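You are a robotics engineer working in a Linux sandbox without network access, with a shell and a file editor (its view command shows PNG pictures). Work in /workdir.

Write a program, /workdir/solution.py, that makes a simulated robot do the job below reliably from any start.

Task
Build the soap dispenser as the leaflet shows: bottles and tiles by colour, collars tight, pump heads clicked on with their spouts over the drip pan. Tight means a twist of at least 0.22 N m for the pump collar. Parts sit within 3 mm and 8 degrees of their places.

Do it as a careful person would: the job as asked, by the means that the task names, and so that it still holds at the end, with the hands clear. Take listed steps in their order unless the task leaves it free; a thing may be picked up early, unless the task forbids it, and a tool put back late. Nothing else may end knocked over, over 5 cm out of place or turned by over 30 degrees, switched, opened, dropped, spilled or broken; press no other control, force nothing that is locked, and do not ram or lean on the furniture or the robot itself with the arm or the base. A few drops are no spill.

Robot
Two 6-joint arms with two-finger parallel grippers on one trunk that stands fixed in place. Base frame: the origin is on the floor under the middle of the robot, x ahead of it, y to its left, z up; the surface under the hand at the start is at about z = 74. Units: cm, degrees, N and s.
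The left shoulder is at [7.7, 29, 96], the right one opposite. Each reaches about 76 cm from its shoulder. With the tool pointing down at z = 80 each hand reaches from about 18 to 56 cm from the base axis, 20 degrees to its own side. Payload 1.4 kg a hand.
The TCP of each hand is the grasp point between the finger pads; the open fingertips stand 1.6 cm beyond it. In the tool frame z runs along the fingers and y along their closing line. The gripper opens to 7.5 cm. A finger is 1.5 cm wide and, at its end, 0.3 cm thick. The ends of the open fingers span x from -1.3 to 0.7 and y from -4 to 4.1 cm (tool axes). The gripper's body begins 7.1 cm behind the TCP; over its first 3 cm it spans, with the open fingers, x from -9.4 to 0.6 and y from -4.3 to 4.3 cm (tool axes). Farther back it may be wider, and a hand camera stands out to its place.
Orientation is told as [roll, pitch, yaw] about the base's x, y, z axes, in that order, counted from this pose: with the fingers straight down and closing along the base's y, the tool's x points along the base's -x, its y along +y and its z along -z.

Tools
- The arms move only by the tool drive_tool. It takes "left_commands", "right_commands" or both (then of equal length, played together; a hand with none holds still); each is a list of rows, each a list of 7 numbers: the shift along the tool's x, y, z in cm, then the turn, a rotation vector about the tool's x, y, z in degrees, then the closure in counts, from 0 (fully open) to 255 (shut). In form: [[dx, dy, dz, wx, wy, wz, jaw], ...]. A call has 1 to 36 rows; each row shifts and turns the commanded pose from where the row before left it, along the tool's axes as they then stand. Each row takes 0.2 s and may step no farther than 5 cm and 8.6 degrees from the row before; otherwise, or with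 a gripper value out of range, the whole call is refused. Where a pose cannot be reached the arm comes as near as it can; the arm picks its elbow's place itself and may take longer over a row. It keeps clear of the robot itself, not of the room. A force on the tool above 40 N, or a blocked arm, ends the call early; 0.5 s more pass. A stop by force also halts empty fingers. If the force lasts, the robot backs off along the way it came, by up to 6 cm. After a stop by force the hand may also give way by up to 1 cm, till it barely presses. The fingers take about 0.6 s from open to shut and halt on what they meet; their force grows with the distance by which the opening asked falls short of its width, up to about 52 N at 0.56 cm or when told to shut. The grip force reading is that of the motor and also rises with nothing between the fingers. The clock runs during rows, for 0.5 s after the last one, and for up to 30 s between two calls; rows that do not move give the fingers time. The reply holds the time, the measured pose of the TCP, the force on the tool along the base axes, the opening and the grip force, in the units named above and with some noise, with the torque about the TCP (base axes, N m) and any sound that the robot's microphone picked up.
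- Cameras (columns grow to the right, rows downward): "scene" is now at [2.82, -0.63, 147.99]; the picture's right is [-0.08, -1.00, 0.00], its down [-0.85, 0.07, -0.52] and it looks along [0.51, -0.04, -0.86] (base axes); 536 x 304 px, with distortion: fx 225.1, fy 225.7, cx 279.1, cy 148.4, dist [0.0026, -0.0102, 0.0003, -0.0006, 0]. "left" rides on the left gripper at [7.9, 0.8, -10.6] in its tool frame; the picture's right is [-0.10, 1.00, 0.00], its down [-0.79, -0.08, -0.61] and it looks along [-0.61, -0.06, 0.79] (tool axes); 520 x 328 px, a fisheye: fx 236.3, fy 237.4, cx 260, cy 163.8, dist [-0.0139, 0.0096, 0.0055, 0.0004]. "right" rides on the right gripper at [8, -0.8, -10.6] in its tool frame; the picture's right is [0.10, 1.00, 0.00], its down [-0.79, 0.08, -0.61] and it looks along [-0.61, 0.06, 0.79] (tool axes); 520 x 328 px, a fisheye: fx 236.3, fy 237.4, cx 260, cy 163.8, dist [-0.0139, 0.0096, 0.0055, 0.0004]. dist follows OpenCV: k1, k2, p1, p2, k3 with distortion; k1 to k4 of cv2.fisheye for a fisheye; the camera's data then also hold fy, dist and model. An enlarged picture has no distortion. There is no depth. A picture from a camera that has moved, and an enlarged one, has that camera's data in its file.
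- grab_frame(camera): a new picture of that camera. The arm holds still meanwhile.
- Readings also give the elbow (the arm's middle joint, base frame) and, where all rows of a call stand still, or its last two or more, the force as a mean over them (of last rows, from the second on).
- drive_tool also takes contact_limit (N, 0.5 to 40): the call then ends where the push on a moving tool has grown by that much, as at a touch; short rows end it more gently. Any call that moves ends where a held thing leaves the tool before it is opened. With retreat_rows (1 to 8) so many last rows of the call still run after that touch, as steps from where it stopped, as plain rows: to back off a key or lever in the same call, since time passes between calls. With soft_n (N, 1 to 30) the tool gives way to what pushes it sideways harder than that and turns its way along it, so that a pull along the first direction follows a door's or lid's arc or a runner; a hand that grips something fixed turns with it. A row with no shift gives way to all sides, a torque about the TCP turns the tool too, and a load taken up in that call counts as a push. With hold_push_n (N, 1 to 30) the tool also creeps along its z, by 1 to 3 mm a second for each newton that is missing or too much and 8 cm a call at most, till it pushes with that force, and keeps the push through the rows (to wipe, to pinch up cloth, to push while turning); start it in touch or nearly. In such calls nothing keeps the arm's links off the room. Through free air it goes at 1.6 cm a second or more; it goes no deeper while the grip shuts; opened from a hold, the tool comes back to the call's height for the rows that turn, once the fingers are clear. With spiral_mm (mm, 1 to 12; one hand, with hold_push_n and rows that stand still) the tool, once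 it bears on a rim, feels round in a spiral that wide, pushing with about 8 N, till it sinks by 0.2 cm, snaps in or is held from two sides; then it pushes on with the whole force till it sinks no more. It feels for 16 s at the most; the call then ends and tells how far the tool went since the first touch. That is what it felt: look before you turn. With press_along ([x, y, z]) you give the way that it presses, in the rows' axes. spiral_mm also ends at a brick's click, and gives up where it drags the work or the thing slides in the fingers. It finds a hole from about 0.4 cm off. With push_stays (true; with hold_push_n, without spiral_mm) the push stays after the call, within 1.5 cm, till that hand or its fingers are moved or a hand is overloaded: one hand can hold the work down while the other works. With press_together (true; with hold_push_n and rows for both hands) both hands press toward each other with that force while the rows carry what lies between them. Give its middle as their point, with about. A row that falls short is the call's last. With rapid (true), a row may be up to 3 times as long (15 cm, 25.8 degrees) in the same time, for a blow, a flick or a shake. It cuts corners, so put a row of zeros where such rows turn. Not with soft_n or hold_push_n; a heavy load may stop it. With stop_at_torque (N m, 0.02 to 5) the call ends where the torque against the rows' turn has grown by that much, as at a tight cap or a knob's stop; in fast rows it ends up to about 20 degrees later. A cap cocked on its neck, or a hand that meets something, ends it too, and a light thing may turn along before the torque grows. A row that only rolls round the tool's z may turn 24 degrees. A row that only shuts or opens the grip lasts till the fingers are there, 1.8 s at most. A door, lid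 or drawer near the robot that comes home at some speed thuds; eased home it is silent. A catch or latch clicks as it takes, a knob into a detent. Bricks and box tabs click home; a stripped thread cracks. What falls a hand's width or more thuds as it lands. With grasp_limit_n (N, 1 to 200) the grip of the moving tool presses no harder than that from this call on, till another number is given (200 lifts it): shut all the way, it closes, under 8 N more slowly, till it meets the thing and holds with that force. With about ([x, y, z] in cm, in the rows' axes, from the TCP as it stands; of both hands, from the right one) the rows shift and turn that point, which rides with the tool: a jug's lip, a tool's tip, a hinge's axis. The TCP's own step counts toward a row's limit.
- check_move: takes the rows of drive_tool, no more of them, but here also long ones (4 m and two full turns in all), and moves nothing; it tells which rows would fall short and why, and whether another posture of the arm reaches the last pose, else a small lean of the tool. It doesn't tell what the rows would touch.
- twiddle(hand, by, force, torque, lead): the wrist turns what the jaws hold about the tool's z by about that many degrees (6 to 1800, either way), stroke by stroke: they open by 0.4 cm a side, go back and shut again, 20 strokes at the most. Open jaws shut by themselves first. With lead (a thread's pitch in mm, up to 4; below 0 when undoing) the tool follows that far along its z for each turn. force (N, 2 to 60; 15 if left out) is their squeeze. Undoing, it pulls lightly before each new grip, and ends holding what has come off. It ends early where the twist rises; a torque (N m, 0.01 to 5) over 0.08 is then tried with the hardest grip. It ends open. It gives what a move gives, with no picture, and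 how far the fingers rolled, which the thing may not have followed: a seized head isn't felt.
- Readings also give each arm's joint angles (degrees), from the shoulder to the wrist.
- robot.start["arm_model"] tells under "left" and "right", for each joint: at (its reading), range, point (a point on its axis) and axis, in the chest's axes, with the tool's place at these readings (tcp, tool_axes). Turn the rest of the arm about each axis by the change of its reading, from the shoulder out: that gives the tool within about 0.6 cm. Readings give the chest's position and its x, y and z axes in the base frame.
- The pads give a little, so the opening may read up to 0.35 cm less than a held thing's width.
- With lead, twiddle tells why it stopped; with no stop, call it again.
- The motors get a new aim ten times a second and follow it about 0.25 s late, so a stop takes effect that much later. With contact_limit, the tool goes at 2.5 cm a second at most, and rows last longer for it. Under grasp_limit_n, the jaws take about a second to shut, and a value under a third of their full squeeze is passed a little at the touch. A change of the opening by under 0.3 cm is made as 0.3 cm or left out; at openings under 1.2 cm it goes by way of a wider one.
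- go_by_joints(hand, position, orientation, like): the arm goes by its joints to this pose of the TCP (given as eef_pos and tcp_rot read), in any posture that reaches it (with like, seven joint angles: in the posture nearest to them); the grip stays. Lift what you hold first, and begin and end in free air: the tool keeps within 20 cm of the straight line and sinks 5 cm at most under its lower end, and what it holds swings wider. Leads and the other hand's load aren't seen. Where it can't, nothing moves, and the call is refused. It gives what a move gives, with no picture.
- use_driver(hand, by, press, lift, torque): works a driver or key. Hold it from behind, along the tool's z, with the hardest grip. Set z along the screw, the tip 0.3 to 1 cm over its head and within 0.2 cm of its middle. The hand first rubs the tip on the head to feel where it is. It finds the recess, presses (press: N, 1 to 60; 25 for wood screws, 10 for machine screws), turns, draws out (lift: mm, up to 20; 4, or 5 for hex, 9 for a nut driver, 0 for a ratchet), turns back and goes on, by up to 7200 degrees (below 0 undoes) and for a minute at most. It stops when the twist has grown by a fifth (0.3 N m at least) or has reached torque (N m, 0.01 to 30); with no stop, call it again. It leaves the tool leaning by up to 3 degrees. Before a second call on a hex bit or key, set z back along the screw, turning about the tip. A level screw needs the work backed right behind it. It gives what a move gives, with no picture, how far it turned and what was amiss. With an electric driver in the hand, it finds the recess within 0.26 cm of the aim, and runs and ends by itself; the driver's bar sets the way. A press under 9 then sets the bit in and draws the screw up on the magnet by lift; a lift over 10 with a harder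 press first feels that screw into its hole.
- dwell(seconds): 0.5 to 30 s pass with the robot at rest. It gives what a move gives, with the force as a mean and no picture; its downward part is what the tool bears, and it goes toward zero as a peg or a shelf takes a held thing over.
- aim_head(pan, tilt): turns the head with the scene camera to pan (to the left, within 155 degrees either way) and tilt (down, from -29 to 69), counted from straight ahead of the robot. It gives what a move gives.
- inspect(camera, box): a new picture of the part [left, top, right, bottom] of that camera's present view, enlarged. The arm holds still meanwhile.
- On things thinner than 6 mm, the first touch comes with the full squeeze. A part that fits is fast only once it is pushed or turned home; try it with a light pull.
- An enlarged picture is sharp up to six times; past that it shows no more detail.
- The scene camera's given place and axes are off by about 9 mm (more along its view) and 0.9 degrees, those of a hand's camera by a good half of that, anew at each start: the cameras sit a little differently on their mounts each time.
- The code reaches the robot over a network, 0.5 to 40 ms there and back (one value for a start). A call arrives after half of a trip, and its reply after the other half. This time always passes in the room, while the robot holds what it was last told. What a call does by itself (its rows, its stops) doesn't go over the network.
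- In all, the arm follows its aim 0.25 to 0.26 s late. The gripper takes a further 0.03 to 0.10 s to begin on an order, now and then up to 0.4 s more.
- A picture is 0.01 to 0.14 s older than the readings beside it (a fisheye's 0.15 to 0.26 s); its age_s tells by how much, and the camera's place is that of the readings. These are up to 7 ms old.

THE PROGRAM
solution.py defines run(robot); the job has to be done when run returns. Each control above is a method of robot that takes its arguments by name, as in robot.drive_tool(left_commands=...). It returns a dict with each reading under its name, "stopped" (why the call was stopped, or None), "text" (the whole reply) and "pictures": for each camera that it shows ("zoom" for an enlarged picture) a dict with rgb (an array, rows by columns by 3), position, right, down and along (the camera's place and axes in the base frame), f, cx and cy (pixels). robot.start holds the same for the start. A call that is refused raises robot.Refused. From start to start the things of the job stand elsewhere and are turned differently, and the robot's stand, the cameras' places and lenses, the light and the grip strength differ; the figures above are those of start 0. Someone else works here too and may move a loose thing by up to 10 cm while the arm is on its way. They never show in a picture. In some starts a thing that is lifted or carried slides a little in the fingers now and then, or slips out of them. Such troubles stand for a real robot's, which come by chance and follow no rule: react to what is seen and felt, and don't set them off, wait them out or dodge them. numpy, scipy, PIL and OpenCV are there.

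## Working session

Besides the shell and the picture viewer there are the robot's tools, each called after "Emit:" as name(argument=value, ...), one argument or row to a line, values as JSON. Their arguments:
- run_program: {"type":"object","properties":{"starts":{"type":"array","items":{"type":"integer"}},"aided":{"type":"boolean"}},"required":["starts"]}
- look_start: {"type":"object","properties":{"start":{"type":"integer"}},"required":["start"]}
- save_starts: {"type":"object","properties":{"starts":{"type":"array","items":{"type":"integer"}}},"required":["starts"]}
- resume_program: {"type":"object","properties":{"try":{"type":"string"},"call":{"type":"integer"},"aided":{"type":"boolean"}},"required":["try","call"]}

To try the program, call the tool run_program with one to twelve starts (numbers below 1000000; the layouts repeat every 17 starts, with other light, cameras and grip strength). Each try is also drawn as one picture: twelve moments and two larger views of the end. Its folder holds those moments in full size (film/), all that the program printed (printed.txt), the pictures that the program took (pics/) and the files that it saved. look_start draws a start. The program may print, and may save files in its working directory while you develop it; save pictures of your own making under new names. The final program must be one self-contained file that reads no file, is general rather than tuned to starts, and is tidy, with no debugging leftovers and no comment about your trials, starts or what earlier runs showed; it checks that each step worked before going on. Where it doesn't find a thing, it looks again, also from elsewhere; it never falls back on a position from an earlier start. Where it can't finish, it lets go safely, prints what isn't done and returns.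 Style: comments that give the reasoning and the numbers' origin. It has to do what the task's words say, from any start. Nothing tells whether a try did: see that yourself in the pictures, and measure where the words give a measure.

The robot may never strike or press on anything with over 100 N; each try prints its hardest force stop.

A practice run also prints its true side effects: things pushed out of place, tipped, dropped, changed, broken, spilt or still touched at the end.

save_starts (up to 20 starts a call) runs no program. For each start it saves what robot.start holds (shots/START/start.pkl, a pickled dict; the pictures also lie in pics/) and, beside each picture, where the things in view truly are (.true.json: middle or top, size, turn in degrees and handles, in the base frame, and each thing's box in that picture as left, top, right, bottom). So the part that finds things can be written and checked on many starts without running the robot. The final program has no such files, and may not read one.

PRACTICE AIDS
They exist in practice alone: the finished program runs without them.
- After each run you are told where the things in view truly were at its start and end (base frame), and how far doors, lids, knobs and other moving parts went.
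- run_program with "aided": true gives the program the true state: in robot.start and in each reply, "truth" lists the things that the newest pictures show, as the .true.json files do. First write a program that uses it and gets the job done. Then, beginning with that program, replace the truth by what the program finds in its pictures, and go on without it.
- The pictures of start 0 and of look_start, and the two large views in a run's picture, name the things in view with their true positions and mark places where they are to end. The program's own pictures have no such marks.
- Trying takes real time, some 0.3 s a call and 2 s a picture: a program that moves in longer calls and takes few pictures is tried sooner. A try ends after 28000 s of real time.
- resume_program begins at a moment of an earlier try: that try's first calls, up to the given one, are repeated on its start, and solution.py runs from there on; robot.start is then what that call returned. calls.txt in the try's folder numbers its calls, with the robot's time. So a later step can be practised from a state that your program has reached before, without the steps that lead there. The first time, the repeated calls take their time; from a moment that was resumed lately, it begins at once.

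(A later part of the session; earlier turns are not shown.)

View /workdir/tmp/m.png

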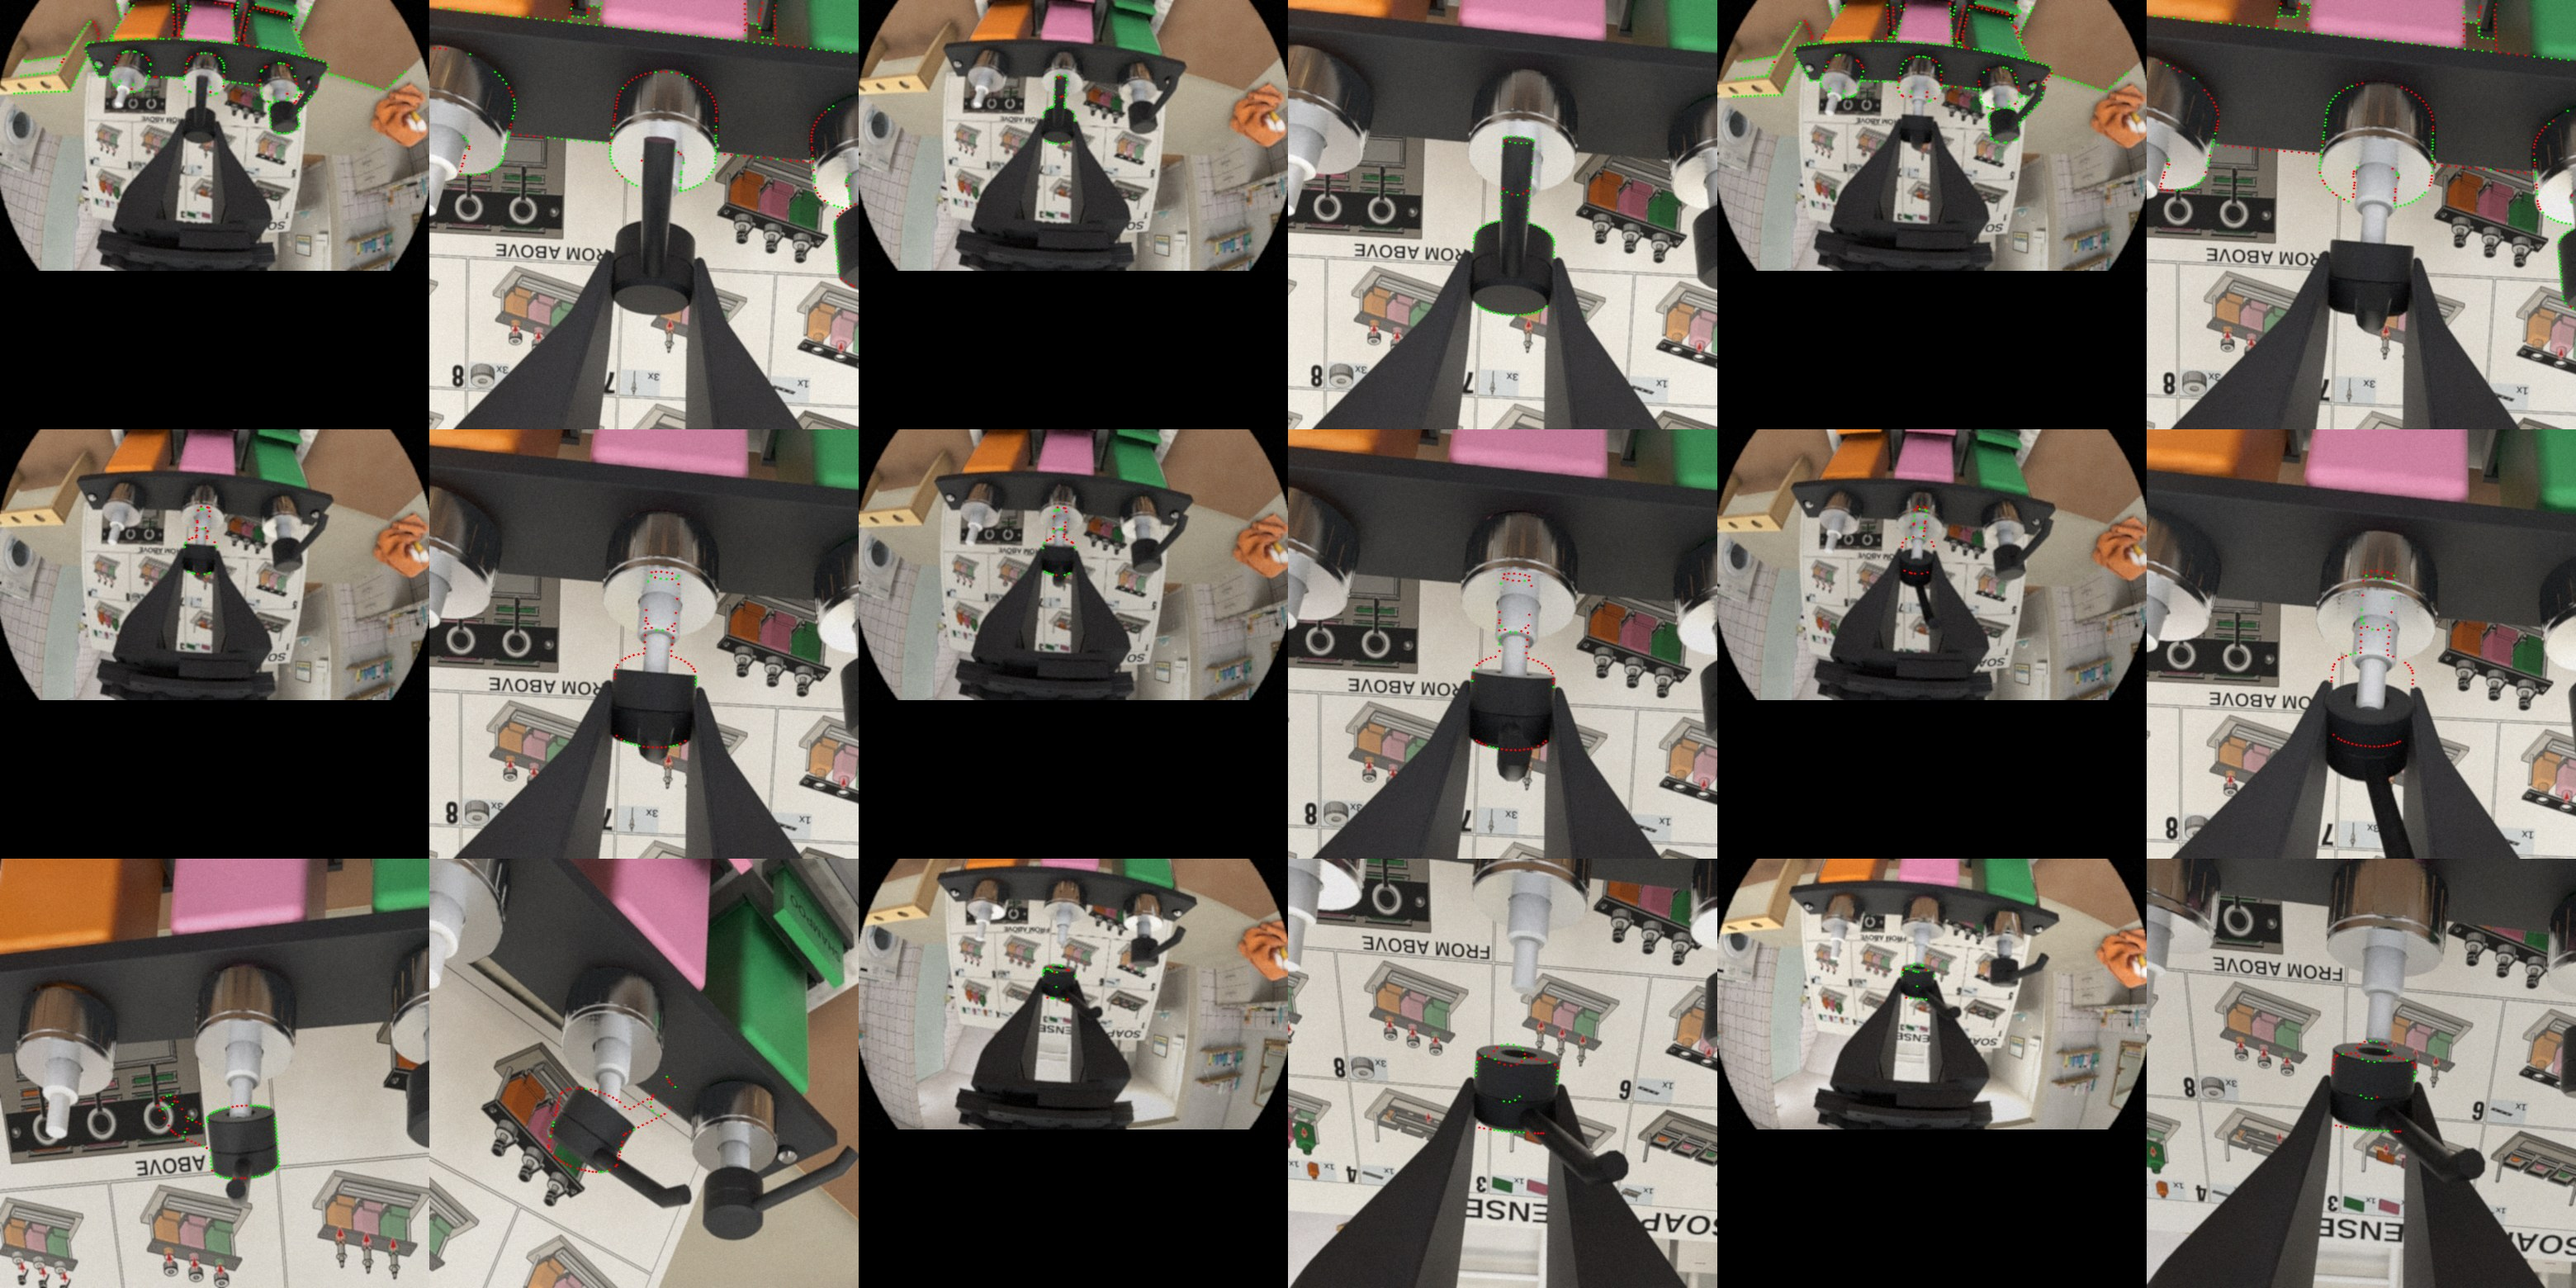

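```bash
cd /workdir && for r in runs/046_* runs/044_* runs/043_*; do echo $r; grep -E ' (felt|click|align|BLOCKED|=====)' $r/say.txt | awk '/=====/{on=($0~/head/)} on' | awk '/=====/{print; next} /align/{al=$0; next} /felt/{print "   ", al, "|", $0; first=1; next} /click/{ if(first){print "       ", $0; first=0} else if ($0~/snap/ && !s){print "       ", $0; s=1; next}; if ($0!~/snap/) s=0; next} {print "   ", $0}' | cut -c1-190; done 2>/dev/null | head -150; grep -n "HEADS\|HEAD " src/parts.py src/model.py
```

```text
runs/046_start220
1023 ===== green pump head left final True tilts 42.0 42.0 cost 8.08 [58.24 10.92 89.1 ] 
    1055 align [-0.01  0.07 -0.03 -0.01  0.    0.31]  | 1060 felt [ 0.25 -0.09  0.48 -0.59 -1.06  0.09] 
        1061 click 4 [-2.75  0.84  5.06] [ 0.2  -0.07  0.45 -0.42 -0.5   0.1 ]  
        1066 click 12 [-1.78  1.54 12.18] [-0.02 -0.04 -0.23 -0.06  0.52  0.08] snap 
1072 ===== pink pump head right final False tilts 0.0 0.0 cost 12.08 [ 40.51 -14.88  74.9 ] 
    1126 align [ 0.12 -0.04  0.08  0.07 -0.17 -0.01]  | 1129 felt [ 0.08 -0.1  -0.12  0.07 -0.22  0.07] 
1132 ===== pink pump head left final True tilts 34.38 35.0 cost 7.02 [58.22  4.32 89.1 ] 
    1161 align [-0.04  0.09 -0.18  0.23 -0.11  0.05]  | 1164 felt [ 0.39  0.01  0.6  -0.4  -1.29 -0.03] 
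        1166 click 4 [-2.66  1.04  4.8 ] [ 0.23 -0.09  0.37  0.   -0.45 -0.02]  
        1172 click 14 [-3.9   1.61 14.45] [-0.   -0.04 -0.43  0.28  0.49 -0.2 ] snap 
1178 ===== orange pump head right final False tilts 0.0 0.0 cost 12.72 [ 47.9  -26.43  74.9 ] 
    1219 align [ 0.02  0.09  0.09 -0.04 -0.33  0.15]  | 1222 felt [-0.04 -0.06 -0.11 -0.29  0.04 -0.07] 
1225 ===== orange pump head right final True tilts 41.11 42.0 cost 7.7 [58.2  -2.28 89.1 ] 
    1248 align [-0.08 -0.02 -0.12  0.07  0.06 -0.13]  | 1251 felt [ 0.37  0.23  0.72  0.72 -1.14 -0.05] 
        1253 click 4 [4.18 3.67 6.88] [ 0.28  0.19  0.45  0.53 -0.89  0.08]  
        1257 click 12 [-0.18  1.22 12.09] [ 0.07  0.01 -0.31 -0.16 -0.05  0.04] snap 
runs/046_start307
1020 ===== green pump head left final True tilts 35.01 35.0 cost 7.07 [53.04  0.47 89.1 ] 
    1051 align [-0.01  0.    0.18 -0.03 -0.05 -0.08]  | 1054 felt [ 0.28 -0.1   0.61 -0.5  -0.79 -0.03] 
        1055 click 4 [-2.    0.81  7.72] [ 0.21 -0.04  0.45 -0.2  -0.39 -0.  ]  
        1060 click 12 [ 0.14 -1.02 13.01] [ 0.13  0.08 -0.05  0.15 -0.01 -0.12] snap 
1066 ===== pink pump head right final True tilts 28.0 28.0 cost 6.16 [53.15 -6.13 89.1 ] 
    1093 align [-0.02 -0.01  0.01 -0.16  0.01 -0.03]  | 1095 felt [ 0.14 -0.03  0.99  0.13 -0.6  -0.08] 
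        1096 click 4 [-0.6   0.85 13.49] [ 0.1  -0.05  0.84  0.06 -0.36 -0.07]  
1142 ===== pink pump head right final True tilts 30.85 48.0 cost 5.56 [53.15 -6.13 89.1 ] 
    1159 align [ 0.03 -0.03  0.17  0.09 -0.11  0.48]  | 1161 felt [ 0.55  0.2   1.36  0.78 -1.68  0.25] 
    1161 BLOCKED 0 
    1166 align [0.05 0.06 0.09 0.38 0.04 0.42]  | 1169 felt [ 0.55  0.18  0.87  0.87 -1.54  0.28] 
        1170 click 4 [-3.42 -2.84  6.68] [ 0.47  0.13  0.66  0.43 -1.35 -0.17]  
    1189 BLOCKED 1 
    1192 align [-0.03  0.06  0.16  0.15 -0.65 -0.33]  | 1196 felt [ 0.71  0.22  0.74  0.79 -2.9  -0.8 ] 
        1198 click 4 [-1.93 -0.63  6.77] [ 0.34  0.09  0.6   0.41 -1.03 -0.16]  
    1218 BLOCKED 2 
    1223 align [ 0.01  0.04  0.17 -0.08 -0.29  0.  ]  | 1227 felt [ 0.74  0.18  0.76  0.57 -2.42 -0.48] 
        1228 click 4 [-0.46  0.1   7.17] [ 0.42  0.05  0.58  0.19 -1.22 -0.32]  
    1247 BLOCKED 3 
    1258 align [-0.25 -0.09 -0.05 -0.39  0.34  0.1 ]  | 1258 felt [-0.25 -0.09  0.65 -0.39  0.34  0.1 ] 
1263 ===== pink pump head left final True tilts 37.62 35.0 cost 7.08 [53.15 -6.13 89.1 ] 
    1287 align [0.02 0.03 0.15 0.06 0.01 0.15]  | 1290 felt [ 0.35 -0.14  0.61 -0.45 -0.73  0.27] 
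        1292 click 4 [-5.4   5.04  1.73] [ 0.15 -0.06  0.36 -0.09 -0.15  0.14]  
        1296 click 12 [ 0.03  0.13 10.39] [ 0.18 -0.05 -0.27  0.03 -0.12  0.02] snap 
1302 ===== orange pump head right final True tilts 19.99 20.0 cost 5.81 [ 53.26 -12.73  89.1 ] 
    1328 align [-0.04  0.05 -0.03 -0.16  0.15 -0.17]  | 1331 felt [ 0.1   0.09  0.53  0.04 -0.34 -0.05] 
        1332 click 4 [0.21 0.33 7.81] [ 0.04  0.    0.43 -0.06 -0.1  -0.09]  
        1338 click 14 [ 1.97  0.84 15.79] [ 0.01 -0.01 -0.19 -0.15  0.18 -0.11] snap 
runs/046_start313
1046 ===== green pump head right final True tilts 42.0 42.0 cost 8.08 [57.72  2.14 89.1 ] 
    1075 align [-0.04 -0.05  0.07  0.06 -0.12 -0.2 ]  | 1078 felt [ 0.34  0.17  0.8   0.56 -1.19  0.08] 
        1080 click 4 [-4.09 -2.68  5.44] [ 0.16  0.02  0.4   0.   -0.38 -0.04]  
        1084 click 10 [-5.3  -2.8   8.67] [ 0.07 -0.01 -0.15 -0.2   0.04  0.05] snap 
1090 ===== pink pump head right final True tilts 35.0 35.0 cost 7.58 [57.76 -4.46 89.1 ] 
    1110 align [-0.03  0.04 -0.   -0.    0.08 -0.5 ]  | 1113 felt [ 0.32  0.09  0.62  0.42 -0.87 -0.35] 
        1115 click 4 [2.8  1.28 6.46] [ 0.06  0.06  0.39  0.27 -0.27  0.12]  
        1118 click 10 [-4.67 -1.82  8.45] [-0.07  0.02 -0.19 -0.03  0.54  0.13] snap 
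1124 ===== orange pump head right final True tilts 28.01 28.0 cost 6.16 [ 57.8  -11.06  89.1 ] 
    1141 align [-0.02  0.02 -0.01 -0.16  0.37 -0.19]  | 1144 felt [ 0.26  0.05  0.66  0.01 -0.49 -0.2 ] 
        1145 click 4 [-6.67 -2.61  4.19] [ 0.19 -0.04  0.5  -0.17 -0.15 -0.17]  
        1150 click 12 [-3.77 -0.92 11.58] [-0.05 -0.07 -0.11 -0.31  0.49  0.07] snap 
runs/046_start317
1069 ===== green pump head right final True tilts 30.0 30.0 cost 15.44 [42.47 -3.92 89.1 ] 
    1093 align [ 0.04  0.05  0.07  0.05 -0.17 -0.18]  | 1097 felt [ 0.48 -0.06  0.69 -0.11 -2.3  -0.45] 
        1099 click 4 [-2.79  0.86  5.44] [ 0.4  -0.04  0.67 -0.44 -1.27  0.04]  
        1108 click 20 [-3.49 -0.51 14.41] [-0.1  -0.11 -0.36 -1.14 -0.13 -0.12] snap 
1115 ===== pink pump head right final False tilts 15.0 15.0 cost 11.66 [ 32.05 -41.25  74.9 ] 
    1150 align [ 0.1  -0.01  0.16 -0.22  0.31 -0.17]  | 1154 felt [ 0.12  0.1  -0.09  0.23  0.2  -0.37] 
1156 ===== pink pump head right final True tilts 0.16 0.0 cost 4.26 [ 42.44 -10.52  89.1 ] 
    1174 align [-0.01 -0.06  0.11 -0.06  0.19 -0.23]  | 1177 felt [-0.04 -0.03  0.73  0.35  0.07  0.25] 
        1178 click 4 [-4.58 -2.14  5.02] [-0.05  0.02  0.48  0.31  0.24  0.29]  
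        1184 click 14 [-4.11 -1.67  8.79] [-0.03 -0.   -0.05  0.25  0.33 -0.29] snap 
1198 ===== orange pump head right final True tilts 0.0 0.0 cost 6.42 [ 42.4  -17.12  89.1 ] 
    1219 align [ 0.06 -0.01 -0.12  0.09  0.08  0.  ]  | 1222 felt [-0.1   0.    0.58  0.36  0.04 -0.04] 
        1223 click 4 [-3.23 -0.64  7.12] [-0.05 -0.06  0.41  0.39  0.21 -0.15]  
        1230 click 16 [-0.23 -0.71 14.38] [-0.12  0.05 -0.13  0.54  0.67 -0.09] snap 
runs/046_start318
1014 ===== green pump head right final True tilts 20.0 20.0 cost 7.6 [42.58 -3.79 89.1 ] 
    1040 align [-0.08 -0.06 -0.08 -0.01  0.3  -0.2 ]  | 1042 felt [ 0.01  0.02  0.68  0.27  0.03 -0.21] 
        1043 click 4 [-1.59  0.13  7.55] [0.   0.02 0.45 0.39 0.07 0.23]  
        1046 click 10 [0.25 0.66 8.5 ] [-0.05 -0.03  0.01  0.08  0.25  0.21] snap 
1052 ===== pink pump head right final True tilts 0.0 0.0 cost 7.42 [ 42.61 -10.39  89.1 ] 
    1072 align [ 0.04 -0.02  0.04 -0.07 -0.06 -0.01]  | 1075 felt [-0.02  0.12  0.52  0.39 -0.14 -0.06] 
        1076 click 4 [4.52 2.07 7.68] [ 0.03  0.02  0.5   0.52 -0.13 -0.15]  
        1082 click 14 [-0.68 -0.4  12.13] [-0.01  0.08 -0.04  0.37  0.53 -0.14] snap 
1087 ===== orange pump head right final False tilts 0.0 0.0 cost 10.89 [ 32.53 -41.22  74.9 ] 
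    1122 align [-0.02  0.07  0.01  0.01  0.1   0.11]  | 1124 felt [-0.01  0.   -0.06 -0.    0.11  0.07] 
1127 ===== orange pump head right final True tilts 9.53 10.0 cost 4.53 [ 42.64 -16.99  89.1 ] 
    1147 align [ 0.01 -0.04  0.14 -0.13  0.26  0.15]  | 1150 felt [-0.03 -0.03  0.45 -0.06  0.15  0.21] 
        1151 click 4 [4.22 1.42 7.18] [-0.09 -0.06  0.45 -0.03 -0.1   0.17]  
        1156 click 12 [ 3.42  0.83 10.64] [-0.09 -0.05 -0.05 -0.14  0.16  0.04] snap 
runs/046_start322
1049 ===== green pump head left final True tilts 42.0 42.0 cost 8.08 [58.04 12.83 89.1 ] 
    1082 align [-0.08  0.02 -0.06  0.25  0.32  0.18]  | 1085 felt [ 0.35 -0.04  0.75 -0.34 -1.1  -0.09] 
        1087 click 4 [-5.46  1.87  5.58] [ 0.17  0.    0.41 -0.2  -0.38 -0.21]  
        1091 click 12 [-2.49  0.8  13.44] [ 0.15 -0.01 -0.16 -0.21 -0.16 -0.26] snap 
1097 ===== pink pump head right final False tilts 0.0 0.0 cost 12.12 [ 40.52 -13.11  74.9 ] 
    1150 align [ 0.01  0.02  0.19 -0.1  -0.11  0.07]  | 1153 felt [ 0.01  0.01 -0.02 -0.13 -0.08  0.09] 
1156 ===== pink pump head left final True tilts 33.96 35.0 cost 7.06 [58.07  6.23 89.1 ] 
    1184 align [-0.02  0.07 -0.06  0.19  0.21 -0.04]  | 1187 felt [ 0.38 -0.11  0.66 -0.48 -1.11 -0.14] 
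        1188 click 4 [ 1.4  -1.1   6.77] [ 0.26 -0.04  0.42 -0.22 -0.56 -0.1 ]  
        1193 click 12 [ 0.19 -0.29 12.85] [ 0.04 -0.08 -0.28  0.14  0.29 -0.28] snap 
1199 ===== orange pump head right final False tilts 0.01 0.0 cost 12.73 [ 48.   -24.61  74.9 ] 
    1240 align [ 0.01  0.06  0.17 -0.22 -0.06 -0.07]  | 1242 felt [ 0.08  0.01  0.01 -0.1  -0.09  0.24] 
1245 ===== orange pump head right final True tilts 44.11 42.0 cost 7.9 [58.11 -0.37 89.1 ] 
    1269 align [ 0.03  0.01  0.08  0.2  -0.14  0.23]  | 1273 felt [ 0.62  0.2   0.51  0.83 -1.77  0.02] 
        1275 click 4 [3.27 2.43 5.78] [ 0.27  0.11  0.43  0.55 -0.78  0.2 ]  
        1280 click 14 [ 0.64  0.53 13.81] [ 0.26 -0.1  -0.42 -0.15 -0.55 -0.3 ] snap 
runs/044_start204
54 ===== green pump head right final True tilts 20.0 20.0 cost 5.71 [ 55.62 -24.77  87.59] 
    75 align [-0.04  0.08  0.    0.23  0.06  0.28]  | 78 felt [ 0.13  0.09  0.57  0.29 -0.45  0.32] 
        80 click 6 True [-4.05 -0.42  5.27] [-0.01  0.05  0.32  0.21  0.05  0.1 ] [ 0.12  0.02  0.62  0.25 -0.41 -0.06]  
        86 click 21 True [ 1.88 -0.11 15.13] [ 0.03 -0.02 -0.33  0.49  0.47  0.02] None snap 
99 ===== pink pump head right final True tilts 19.99 20.0 cost 6.75 [ 55.71 -35.84  87.55] 
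    120 align [ 0.01 -0.11  0.16 -0.2  -0.23 -0.  ]  | 123 felt [ 0.1  -0.07  0.67  0.03 -0.67 -0.03] 
        124 click 6 True [0.37 0.33 6.  ] [ 0.07 -0.04  0.46  0.1  -0.19 -0.03] [ 0.08  0.    0.64  0.05 -0.29  0.1 ]  
        130 click 21 True [-1.28  0.05 13.73] [-0.01 -0.03 -0.28  0.33  0.51  0.24] None snap 
runs/044_start220
57 ===== green pump head right final True tilts 35.0 35.0 cost 6.95 [ 61.31 -16.03  87.47] 
    75 align [-0.03 -0.06 -0.12  0.06  0.08 -0.04]  | 78 felt [ 0.41  0.07  0.55  0.53 -1.14 -0.04] 
        80 click 6 True [-4.17 -1.22  5.03] [ 0.12 -0.03  0.2   0.1   0.06 -0.04] [ 0.28 -0.04  0.54  0.02 -0.42 -0.08]  
        84 click 15 True [-4.68 -0.81  9.79] [ 0.17 -0.09 -0.24 -0.21  0.15  0.04] None snap 
100 ===== pink pump head right final False tilts 0.0 0.0 cost 11.16 [ 47.89 -26.43  74.9 ] 
    141 align [-0.03  0.05 -0.   -0.12 -0.14 -0.46]  | 144 felt [-0.03 -0.04 -0.05 -0.16 -0.12 -0.5 ] 
147 ===== pink pump head right final True tilts 27.23 28.0 cost 6.14 [ 61.38 -27.07  87.5 ] 
    168 align [ 0.    0.06  0.02  0.16  0.1  -0.  ]  | 170 felt [ 0.13 -0.03  0.71  0.19 -0.19 -0.05] 
        171 click 6 True [-1.64 -0.36  6.74] [-0.02  0.14  0.34  0.14 -0.    0.11] [ 0.09  0.    0.62  0.12 -0.38 -0.07]  
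        176 click 18 True [-5.23 -0.3  13.16] [-0.01  0.07 -0.28 -0.16  0.67  0.1 ] [ 0.15 -0.    0.15 -0.18  0.12  0.17] snap 
runs/044_start318
58 ===== green pump head right final True tilts 0.0 0.0 cost 5.23 [ 45.54 -30.74  87.63] 
    78 align [-0.02  0.07  0.01  0.16 -0.23 -0.22]  | 81 felt [ 0.06  0.04  0.37  0.15 -0.52 -0.21] 
        82 click 6 True [-4.7   0.94  3.02] [ 0.05  0.02  0.3   0.15 -0.32  0.03] [ 0.04 -0.02  0.48  0.15 -0.45  0.02]  
        88 click 21 True [ 1.03  0.22 12.88] [ 0.02 -0.08 -0.16  0.15  0.34 -0.13] None snap 
100 ===== pink pump head right final True tilts 0.0 0.0 cost 5.8 [ 45.58 -41.81  87.63] 
133 ===== pink pump head right final True tilts 6.43 0.0 cost 7.98 [ 45.58 -41.81  87.63] 
    163 align [ 0.02  0.02  0.11 -0.39 -0.05  0.13]  | 165 felt [ 0.03  0.    0.69 -0.4  -0.19  0.16] 
        166 click 6 True [0.85 1.22 7.11] [-0.02  0.02  0.41  0.07  0.09  0.08] [ 0.06  0.05  0.52  0.09 -0.14  0.15]  
        171 click 18 True [ 0.52  0.19 10.19] [ 0.03  0.01 -0.12  0.14  0.34  0.08] [ 0.05  0.02 -0.03  0.1   0.23  0.17] snap 
runs/043_start204
runs/043_start220
runs/043_start307
runs/043_start318
src/parts.py:61:HEADS = Kind('pump head', {None: HEAD}, [Rest(360)],
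src/parts.py:82:        self.keyed = 0 if kind in (INSERTS, COLLARS, HEADS) else corners[:, 1].max()  # the lever of a wrong yaw
src/model.py:97:HEAD = [lathe([(1.15, 0), (1.15, 1.7), (1.0, 1.85)], 'dark', sides=48, spacing=0.12),
```

```bash
cd /workdir && cat src/parts.py src/hand.py; sed -n 1,129p src/model.py | grep -n -i -B1 -A6 'head\|insert'
```

```text
# ----------------------------------------------------------------------------
# The parts: how each may lie, how it is gripped and how it goes in
# ----------------------------------------------------------------------------

class Rest:
    """A way to lie on level ground: turned by turn, with the point at that height over the ground.
    Within half of period either way it looks different from each side. stand is what holds it up."""

    def __init__(self, period, turn=(0, 0, 0), point=(0, 0, 0), height=0.0, stand=(), leaning=False):
        self.pose = up(height) @ pose(R=rot(turn)) @ pose(-np.array(point, float))
        self.period, self.stand, self.leaning = period, list(stand), leaning

    def yaws(self, step):
        return np.arange(0, max(self.period, 1), step) - self.period / 2


class Kind:
    """shapes: solids by colour. rests: how it lies as laid out; tumbles: how else, after a fall.
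    grips: (point, tool's yaws, width, reluctance) in the part's frame. turns: the yaws in which it
    may be built in. entry: how far it goes down into its seat; caught: the height over its seat under
    which it is past every rim. squeeze: the grip in N. spare: its solids that the shutting fingers
    must not brush. leans: by how much it may be tipped back as it goes in, to lengthen the arm's reach."""
    TILTS = (-135, -120, -105, -90, -75, -60, -50, -40, -30, -15,
             0, 10, 20, 28, 35, 42, 48, 54, 60, 75, 90, 105, 120, 135)

    def __init__(self, name, shapes, rests, tumbles, grips, turns, entry, caught, squeeze=30, spare=(), leans=(0,)):
        self.name, self.shapes, self.rests, self.tumbles = name, shapes, rests, tumbles
        self.turns, self.leans, self.entry, self.caught, self.squeeze = turns, leans, entry, caught, squeeze
        grasps = [(tool(point, yaw, tilt) @ pose(-PAD), width, cost)
                  for point, yaws, width, cost in grips for yaw in yaws for tilt in self.TILTS]
        if spare:
            grasps = [(T, width, cost) for T, width, cost in grasps
                      if clearance(apply(T, finger_skin(width))[None], [(spare, np.eye(4))])[0] > 0.2]
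        self.grasps, self.widths, self.reluctance = map(np.array, zip(*grasps))


ROUND, SQUARE = tuple(range(0, 360, 15)), (0, 90, 180, 270)
# The fingertips end about 1 cm under a grip point, which sets the grip points' least heights. Long
# parts are best taken on the camera's side of their middle, so that it sees their near end.
TILES = Kind('tile', TILE, [Rest(180, stand=TILE_STAND)], [Rest(180), Rest(180, (0, 90, 0), (0, 0, 1.5), 0.25)],
             [((0, 0, 2.45), (0, 180), 4.4, 0), ((0, 0, 2.45), (90, 270), 0.5, 6),
              *(((x, 0, 2.4), (0, 180), 4.4, 15 + 10 * abs(x)) for x in (-0.9, -0.7, 0.7, 0.9))], (0,), 0.8, 0.35)
PANS = Kind('drip pan', {None: PAN}, [Rest(180)], [],
            [((0, -side * y, z), (side * 90,), 3.2, cost) for side in (1, -1)
             for y, z, cost in ((2.5, 1.6, 0), (0, 1.6, 2), (5, 1.6, 2), (-3, 1.6, 5), (1, 1.9, 10))],
            (0, 180), 0.4, 0.2)
BOTTLES = Kind('bottle', BOTTLE, [Rest(90), Rest(360, (0, 90, 0), (0, 0, 5), 2.29),
                                  *(Rest(360, turn, leaning=True) for turn in ((15, 0, 0), (11, 11, 0)))], [],
               [((0, 0, 9.5), ROUND, 2.5, 0), ((0, 0, 6.2), SQUARE, 4.6, 3), ((0, 0, 4.6), SQUARE, 4.6, 4)],
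               SQUARE, 1.4, 0.4)
YOKES = Kind('yoke', {None: YOKE}, [Rest(180, height=0.9, stand=YOKE_STAND)], [Rest(180)],
             [((0, -side * y, 1.15), (side * 90,), 4.2, cost) for y, cost in ((3.3, 0), (0, 1), (6.6, 2))
              for side in (1, -1)], (0, 180), BOTTLE_TOP - SHOULDER, 0.55, squeeze=45, leans=(0, 5))
INSERTS = Kind('pump insert', {None: INSERT}, [], [Rest(360, (0, 84.3, 0), (0, 0, -3.4), 0.83)],
               [((0, 0, 1.5), ROUND, 1.2, 0)], ROUND, 9.85, 0.5)
COLLARS = Kind('collar', {None: COLLAR}, [Rest(0)],
               [Rest(360, (0, 90, 0), (0, 0, 1), 1.65), Rest(0, (0, 180, 0), height=2)],
               [((0, 0, z), ROUND, 3.3, cost) for z, cost in ((1.45, 0), (0.9, 6), (2, 8))], ROUND, 3.8, 0.35)
HEADS = Kind('pump head', {None: HEAD}, [Rest(360)],
             [Rest(360, (0, 180, 0), height=1.85),
              *(Rest(360, (side * 90, 0, 0), (0, 0, 0.9), 1.15) for side in (1, -1))],
             [((0, 0, z), (yaw, yaw + 180), 2.3, (yaw / 50) ** 2 + cost) for yaw in range(-40, 41, 10)
              for z, cost in ((1.35, 0), (0.8, 6), (1.95, 8))], (0,), 1.0, 0.75, squeeze=45, spare=HEAD[1:])


class Part:
    def __init__(self, kind, colour=None, T=None):
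        self.kind, self.colour, self.solids = kind, colour, kind.shapes[colour]
        self.name = f'{colour} {kind.name}' if colour else kind.name
        self.T = T  # None while it has not been found
        self.last = None  # the pose in which it was lost
        self.built = self.fallen = self.clicked = False
        self.doubtful = False  # whether it takes a close look to tell how it lies
        self.refusals = 0  # how often it was put in and then seen not to sit
        self.gape = 1.6  # how much wider than the part the fingers open to take it
        self.turns = kind.turns
        corners = np.vstack([s.box for s in self.solids])
        self.middle, self.top = (corners.min(0) + corners.max(0)) / 2, corners[:, 2].max()
        self.size = max(4.5, 1.1 * np.linalg.norm(corners - self.middle, axis=1).max())
        self.keyed = 0 if kind in (INSERTS, COLLARS, HEADS) else corners[:, 1].max()  # the lever of a wrong yaw
        self.points = np.vstack([s.points[::6] for s in self.solids])

    def lose(self, T):
        """Notes that it has fallen from T, and may now lie in any way."""
        self.last, self.T, self.fallen = T, None, True

    @property
    def body(self):
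        return self.solids, self.T

    @property
    def draw(self):
        """How far it has to be lifted to come free."""
        return self.kind.entry + 0.5 if self.kind is INSERTS and lean_of(self.T) < 30 else 1.5


# ----------------------------------------------------------------------------
# One arm with its gripper and camera
# ----------------------------------------------------------------------------

class Trouble(Exception):
    """A step did not go as meant."""


class Slipped(Trouble):
    """A part has left the fingers."""


# The readings miss the hand's true pose by up to a centimetre and several degrees. A Kalman filter
# learns the causes from what the hand's camera sees. Its state, six numbers each: the joints' zero
# errors, their sag under the arm's weight, half their play, a rest that changes from place to place
# (all in degrees), and the pose of the arm's foot in the frame in which the kit was first seen.
ZERO, SAG, PLAY, REST, FOOT = (slice(6 * k, 6 * k + 6) for k in range(5))
USUAL_ERRORS = np.r_[np.zeros(6), 0, -0.3, -0.3, -1.1, -2.6, 0, 0.2, 0.12, 0.12, 0.12, 0.22, 0.38, np.zeros(12)]
REST_SPREAD = np.array([0.17, 0.17, 0.22, 0.35, 0.35, 0.4])
ERROR_SPREAD = np.r_[0.8, 0.8, 1.2, 2.2, 2.5, 3.2, 0.01, 1, 1, 0.6, 1.3, 0.01,
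                     0.1, 0.08, 0.08, 0.08, 0.12, 0.2, REST_SPREAD, 1.1, 1.2, 0.4, 0.2, 0.2, 0.8]
# Degrees that each joint gives per N m, servo and gears together, as measured by pressing under the hand's camera.
SOFTNESS = np.array([0.235, 0.235, 0.235, 2.35, 2.35, 2.35])
FULL_OPENING = 7.5


def counts(opening):
    return int(round(255 * (1 - min(opening / FULL_OPENING, 1))))


class Hand:
    def __init__(self, robot, name):
        start = robot.start
        self.robot, self.name, self.side = robot, name, 1 if name == 'left' else -1
        self.chain = Chain(start['arm_model'][name],
                           pose(start['chest position'], np.array(start['chest axes']).T))
        self.errors, self.cov = USUAL_ERRORS.copy(), spread(ERROR_SPREAD)
        self.motors = np.array(start[name + '_joint angles'], float)[Chain.JOINTS]
        self.slack = np.zeros(6)  # where each joint stands in its play, from -1 to 1
        self.jaw, self.heard = 0, ''
        self.mishaps = []  # poses in which something went wrong; later plans shun them
        # While it holds a part: that part, its pose in the tool's frame as gripped and as last
        # seen, and the opening that it was gripped at.
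        self.held = self.grip = self.hold = self.gripped = None
        self.take(start)
        self.aim, self.lead = self.motors, self.slack  # the same two, as last commanded
        self.mount = inv(self.reading) @ View(start['pictures'][name]).T

    # -- where the hand is

    def take(self, reply, by_way_of=()):
        """Takes in the readings after a move that went through the given motor angles."""
        self.reply = reply  #DBG
        self.reading = pose(reply[self.name + '_eef_pos'], rpy(*reply[self.name + '_tcp_rot']) @ DOWN)
        self.width = reply[self.name + '_width']
        self.force = np.array(reply.get(self.name + '_mean force', reply[self.name + '_contact_force']))
        self.torque = np.array(reply[self.name + '_moment'])
        self.heard += str(reply.get('heard', ''))
        before = self.motors
        now = self.chain.ik(self.reading, np.array(reply[self.name + '_joint angles'], float)[Chain.JOINTS])[0]
        for q in (*by_way_of, now):
            self.slack = np.clip(self.slack + (q - self.motors) / self.play, -1, 1)
            self.motors = q
        # The rest fades over some 25 degrees of joint travel; a little of it is new at each move.
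        fade = np.ones(len(self.errors))
        fade[REST] = math.exp(-0.015 - np.linalg.norm(now - before) / 25)
        self.errors *= fade
        self.cov = self.cov * np.outer(fade, fade) + np.diag((1 - fade ** 2) * ERROR_SPREAD ** 2)

    @property
    def play(self):
        return np.maximum(self.errors[PLAY], 0.02)

    def levers(self, q):
        """The leverage of the hand's weight on each joint, as a share of the most it can be."""
        T, points, axes = self.chain.frames(q)
        weight = (T @ [-4.4, 0, -12, 1])[..., None, :3]
        weight = weight + np.array([0.5, 0.5, 0.5, 0, 0, 0])[:, None] * (points[..., 3:4, :] - weight)
        return np.cross(axes, weight - points)[..., 2] / [30, 30, 25, 10, 10, 5]

    def bias(self, q):
        return self.errors[ZERO] + self.errors[REST] + self.errors[SAG] * self.levers(q)

    @property
    def joints(self):
        """The joints' true angles."""
        return self.motors + self.bias(self.motors) - self.play * self.slack

    @property
    def aimed(self):
        """The joints' true angles if they followed their command exactly."""
        return self.aim + self.bias(self.aim) - self.play * self.lead

    def poses(self, joints):
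        return twist(self.errors[FOOT]) @ self.chain.fk(joints)

    @property
    def pose(self):
        return self.poses(self.joints)

    @property
    def lag(self):
        """How much higher the tool is than it was told to be."""
        return (self.pose - self.poses(self.aimed))[2, 3]

    def solve(self, T, near=None):
        """Joint angles for true poses, and how much room they leave (below 0: out of reach).

        Room is the least distance from a joint's stop. The robot refuses to fold the elbow past 146
        degrees. At 14 it is straight and could flip over, so it counts as stopped at 25, which costs
        2 mm of reach; there, a centimetre of spare reach counts as 10 degrees."""
        low, high = self.chain.range.T + self.errors[ZERO] + [[1.5], [-1.5]]
        low[2] = 25 + self.errors[ZERO][2]
        q, miss = self.chain.ik(inv(twist(self.errors[FOOT])) @ T, near, (low, high))
        motors = q - self.bias(q)
        room = np.minimum(motors - self.chain.range[:, 0], self.chain.range[:, 1] - motors)
        room[..., 2] = np.minimum(148 - motors[..., 2], 0.02 * (motors[..., 2] - 14) ** 2)
        return q, np.where(miss < 0.02, room.min(-1).clip(0), -miss)

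    def points(self, width):
        """Points all over the hand at that opening (tool frame), to keep off other things."""
        return np.vstack([finger_skin(width), BODY_SKIN, apply(self.mount, CAMERA.points)])

    def plate_gap(self, q):
        """How far the hand keeps from the robot's own plate, both truly and as the robot reckons it."""
        points = np.vstack([finger_skin(6)[::8], PALM[0].points[::8], WRIST[2].points,
                            apply(self.mount, CAMERA.points)])
        T = self.chain.fk(np.array([q, q - self.bias(q)]))
        return PLATE[0].distance(points @ T[..., :3, :3].swapaxes(-1, -2) + T[..., None, :3, 3]).min((0, -1))

    def wrist_gap(self, q, bodies):
        """How far the wrist's two motors and the forearm's end, as balls of 4 cm radius, keep from the bodies."""
        _, points, axes = self.chain.frames(q)
        elbow, inner, outer = points[:, 2], points[:, 3], points[:, 4] - 2.5 * axes[:, 4]
        middles = np.stack([0.8 * inner + 0.2 * elbow, inner, (inner + outer) / 2, outer], 1)
        return clearance(apply(twist(self.errors[FOOT]), middles), bodies, 6.5) - 4

    def bodies(self, T):
        """The gripper as bodies, for the tool at T."""
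        return [(finger, T @ pose((0, side * self.width / 2, 0))) for side, finger in zip((1, -1), FINGERS)
                ] + [(PALM, T)]

    # -- moving

    def drive(self, path, still=1, trim=0.0, **options):
        """Drives through the true joint angles of path, a row each, then stands for some rows.

        Each joint is led across its play where it turns round. The robot makes up for most of
        its last miss by itself; trim is a further share of it (of 5 mm and 0.8 degrees at the most),
        for moves in free air."""
        for first in range(0, max(len(path), 1), 30):
            stretch = path[first:first + 30]
            joints, slack, motors = self.aimed, self.lead, []
            share = trim / max(1, *np.divide(apart(self.reading, self.chain.fk(self.aim)), (0.5, 0.8)))
            origin = self.aim + share * (self.motors - self.aim) * (len(stretch) > 0)
            for q in stretch:
                moves = np.abs(q - joints) > np.where((q - joints) * slack > 0, 0, 0.04)
                joints, slack = np.where(moves, q, joints), np.where(moves, np.sign(q - joints), slack)
                motors.append(joints - self.bias(joints - self.errors[ZERO]) + self.play * slack)
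            stations = self.chain.fk(np.array([origin, *motors]))
            steps = [*untwist(inv(stations[:-1]) @ stations[1:])]
            steps += [np.zeros(6)] * (still if first + 30 >= len(path) else 0)
            try:
                reply = self.robot.drive_tool(**{self.name + '_commands': [
                    [*map(float, step), self.jaw] for step in steps]}, **options)
            except self.robot.Refused as why:
                raise Trouble(f'a move was refused ({why})')
            whole = not reply['stopped'] and not any('as far as the arm can' in key for key in reply)
            self.take(reply, motors[:-1] if whole else ())
            self.aim, self.lead = ([origin, *motors][-1], slack) if whole else (self.motors, self.slack)
            trace(self, stations[-1], len(steps), options)  #DBG
            if self.held and self.width < 0.45 * self.gripped:
                raise Slipped(f'the {self.held.name} slipped out of the fingers')
            if not whole:
                return False
        return True

    def glide(self, path, trim):
        """Drives along a path that should be free. Friction alone leaves the tool less than a centimetre too high."""
        whole = self.drive(path, still=2, trim=trim)
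        if whole and apart(self.pose, self.poses(self.aimed))[0] > 1 and np.linalg.norm(self.force) < 5:
            # So far off with nothing pushing: the robot has taken up its command anew from where it stood.
            self.aim, self.lead = self.motors, self.slack
            whole = self.move(self.poses(path[-1]), 1.0, still=2)
        if not whole or self.lag > 1.2:
            raise Trouble('something holds the arm up')

    def line(self, T, pace=2.5):
        """Joint angles along the straight way to T, about pace cm or twice as many degrees apart."""
        start = self.poses(self.aimed)
        distance, angle = apart(start, T)
        count = max(1, math.ceil(max(distance, angle / 2) / pace))
        path, room = self.solve(np.array([between(start, T, k / count) for k in range(1, count + 1)]),
                                np.tile(self.joints, (count, 1)))
        if room.min() < -1:
            raise Trouble('a pose is out of reach')
        return path

    def move(self, T, pace=2.5, **options):
        return self.drive(self.line(T, pace), **options)

    def lift(self, height, pace=1.0, still=2, **options):
        """Moves straight up (or down) from where the hand is aimed."""
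        return self.move(up(height) @ self.poses(self.aimed), pace, still=still, **options)

    def turn(self, T, angle, sink=0.0, **options):
        """Turns about the upright through the tool's pads at T by angle, and ends sink lower than T."""
        axis = pose(apply(T, PAD))
        start = self.poses(self.aimed)
        first, drop = yaw_of(start @ inv(T)), (T - start)[2, 3]
        first += 360 * round((angle - first) / 360)
        shares = np.linspace(0, 1, int(abs(angle - first) / 7) + 2)[1:]
        poses = [up(-drop - min(4 * share, 1) * (sink - drop))
                 @ axis @ spin(first + share * (angle - first)) @ inv(axis) @ T for share in shares]
        path = [self.joints]
        for goal in poses:
            path.append(self.solve(goal, path[-1])[0])
        return self.drive(path[1:], **options)

    def approach(self, T):
        """Comes down to T from 1.2 cm above with a run-up in every joint, so that friction and
        play always stand the same way, and as they will on the way farther down."""
        path = self.line(up(1.2) @ T)
        down = self.solve(np.array([up(h) @ T for h in (1.2, 0.7, 0.3, 0)]), np.tile(path[-1], (4, 1)))[0]
        travel = down[0] - down[-1]
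        run_up = np.maximum([0.6, 0.6, 0.6, 0.8, 1.0, 1.5] - np.abs(travel), 0) * np.where(travel > -0.02, 1, -1)
        trim = 0.45 if apart(self.pose, T)[0] < 1 else 0.15  # at the same place, half of a miss would come again
        self.glide([*path[:-1], *(down + np.outer([1, 0.5, 0.15, 0], run_up))], trim)

    def press(self, T, force):
        """Aims each joint as far beyond T as it will give, so that the tool pushes straight down with
        that force and keeps its pose. Merely aimed lower, it would swerve and tip by up to 10 degrees."""
        q = self.solve(T, self.joints)[0]
        q = q - SOFTNESS * force * np.degrees(self.chain.jacobian(q)[1][2]) / 100
        count = int(np.abs(q - self.aimed).max() / 0.7) + 1
        self.drive(np.linspace(self.aimed, q, count + 1)[1:], still=2)

    def set_jaws(self, opening, **options):
        self.jaw = counts(opening)
        self.drive([], still=2, **options)

    # -- looking

    def look(self, at=None, size=0.0):
        """A picture, and an enlarged one of the ball of that size round the point at."""
        T = self.pose @ self.mount
        views = [View(self.robot.grab_frame(camera=self.name)['pictures'][self.name], T)]
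        if at is not None:
            middle = views[0].project(at)
            half = np.clip(views[0].focal[0] * size / np.linalg.norm(at - T[:3, 3]), 45, 130)
            low = np.clip(middle - half, 0, views[0].size - 2 * half)
            box = [*map(float, low), *map(float, low + 2 * half)]
            views.append(View(self.robot.inspect(camera=self.name, box=box)['pictures']['zoom'], T))
        return views

    def calibrate(self):
        """Finds where the camera sits on the hand from the fingers' outlines at two openings."""
        views, bodies = [], []
        for opening in (2.0, 6.0):
            self.set_jaws(opening)
            self.drive([], still=2)
            views.append(self.look(apply(self.pose, (0, 0, -1)), 4.4)[1])
            bodies.append(self.bodies(np.eye(4)))
        # The task gives the camera's error as some 5 mm and half a degree.
        cov = spread([0.5, 0.5, 0.5, 0.35, 0.35, 0.35])
        for view, fingers in [*zip(views, bodies)]:
            view.T = self.mount
            fit = Fit([view], fingers, [], self.mount, cov)
            note('calibrate', self.name, fit.delta, fit.support, fit=fit)  #DBG
            if fit.support > 0.5:
                self.mount, cov = inv(fit.motion) @ self.mount, fit.cov + spread([0.01] * 6)

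    def effects(self):
        """How each of the errors shifts and turns the tool (base axes)."""
        T, J = self.chain.jacobian(self.joints)
        return np.hstack([J, J * self.levers(self.motors), -J * self.slack, J, lever(T[:3, 3])])

    def doubt(self, point):
        """The covariance of the hand's pose, as a motion about that point."""
        H = lever(point - self.pose[:3, 3]) @ self.effects()
        return H @ self.cov @ H.T

    def locate(self, views, known, others, learn=True):
        """Finds the tool's true pose from the known bodies in the views, and sets the views right.

        Under a load the arm gives in ways that say nothing of its errors: then learn is False."""
        T, H = self.pose, self.effects()
        for more in (0 if learn else 2, 12):  # a second try allows for a larger error
            cov = self.cov.copy()
            cov[REST, REST] += more * spread(REST_SPREAD)
            prior = H @ cov @ H.T + spread([0.01] * 3 + [0.04] * 3)
            fit = self.sight = Fit(views, known, others, pose(T[:3, 3]), prior)
            note('locate', self.name, -fit.delta, 'sd', np.sqrt(np.diag(prior))[:3], np.sqrt(np.diag(fit.cov))[:3], round(fit.support, 2), fit.count, fit=fit)  #DBG
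            if fit.support > 0.6:
                break
        if fit.support < 0.45 or fit.count < 25:
            return None
        T = inv(fit.motion) @ T
        if learn:
            gain = cov @ H.T @ inv(prior)
            self.errors -= gain @ fit.delta
            self.cov = cov - gain @ (prior - fit.cov) @ gain.T
            self.errors[FOOT] = untwist(T @ inv(self.chain.fk(self.joints)))  # what the linear step left
        for view in views:
            view.T = T @ self.mount
        return T
79-# Each part's frame has its origin under its middle and stands as the part does when built in.
80:# The insert's origin is under its flange; the head's is under its hub, the spout along -x.
81-DOT = {c: [lathe([(1.2, 0), (1.2, 0.01)], c)] for c in COLOURS}
82-TILE = {c: [block((-0.25, -2.2, 0), (0.25, 2.2, 2.97), c, spacing=0.12)] for c in COLOURS}
83-BOTTLE = {c: [rounded((-2.29, -2.29, 0), (2.29, 2.29, SHOULDER - 0.03), 0.5, c),
84-              lathe([(1.24, SHOULDER - 0.03), (1.24, BOTTLE_TOP - 0.03)], c, spacing=0.12)] for c in COLOURS}
85-# The pan's walls mirror the mat, so only its rim can be relied on.
86-PAN = [block((-1.6, -9, 1.47), (1.6, 9, 1.5), 'steel'),
--
89-        *(hole(0.525, 0.8, y) for y in (POST_Y, -POST_Y))]
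90:INSERT = [lathe([(0.08, -9.85), (0.21, -9.55), (0.21, -3.75)], 'white', sides=16),
91-          lathe([(0.21, -3.75), (0.75, -2.8), (0.75, 0)], 'white', spacing=0.12),
92-          lathe([(1.17, 0), (1.17, 0.2)], 'white'),
93-          lathe([(0.6, 0.2), (0.6, 1.6)], 'white', spacing=0.1),
94-          lathe([(0.35, 1.6), (0.35, 2.95), (0.27, 3.05)], 'white', sides=20, spacing=0.1)]
95-COLLAR = [lathe([(1.645, 0), (1.645, 1.95), (1.62, 2)], 'chrome', sides=64, spacing=0.12),
96-          hole(0.66, 2), hole(1.3, 0)]
97:HEAD = [lathe([(1.15, 0), (1.15, 1.7), (1.0, 1.85)], 'dark', sides=48, spacing=0.12),
98-        rod((-1, 0, 1.3), (-4.52, 0, 1.3), 0.285, 'dark'),
99-        rod((-4.52, 0, 1.3), (-5.18, 0, 0.81), 0.285, 'dark')]
100-
101-
102-# The hand, in the tool's frame. A finger's sections: z, x of its slanted edge, and the y of its
103-# inner and outer face counted from its pad.
```

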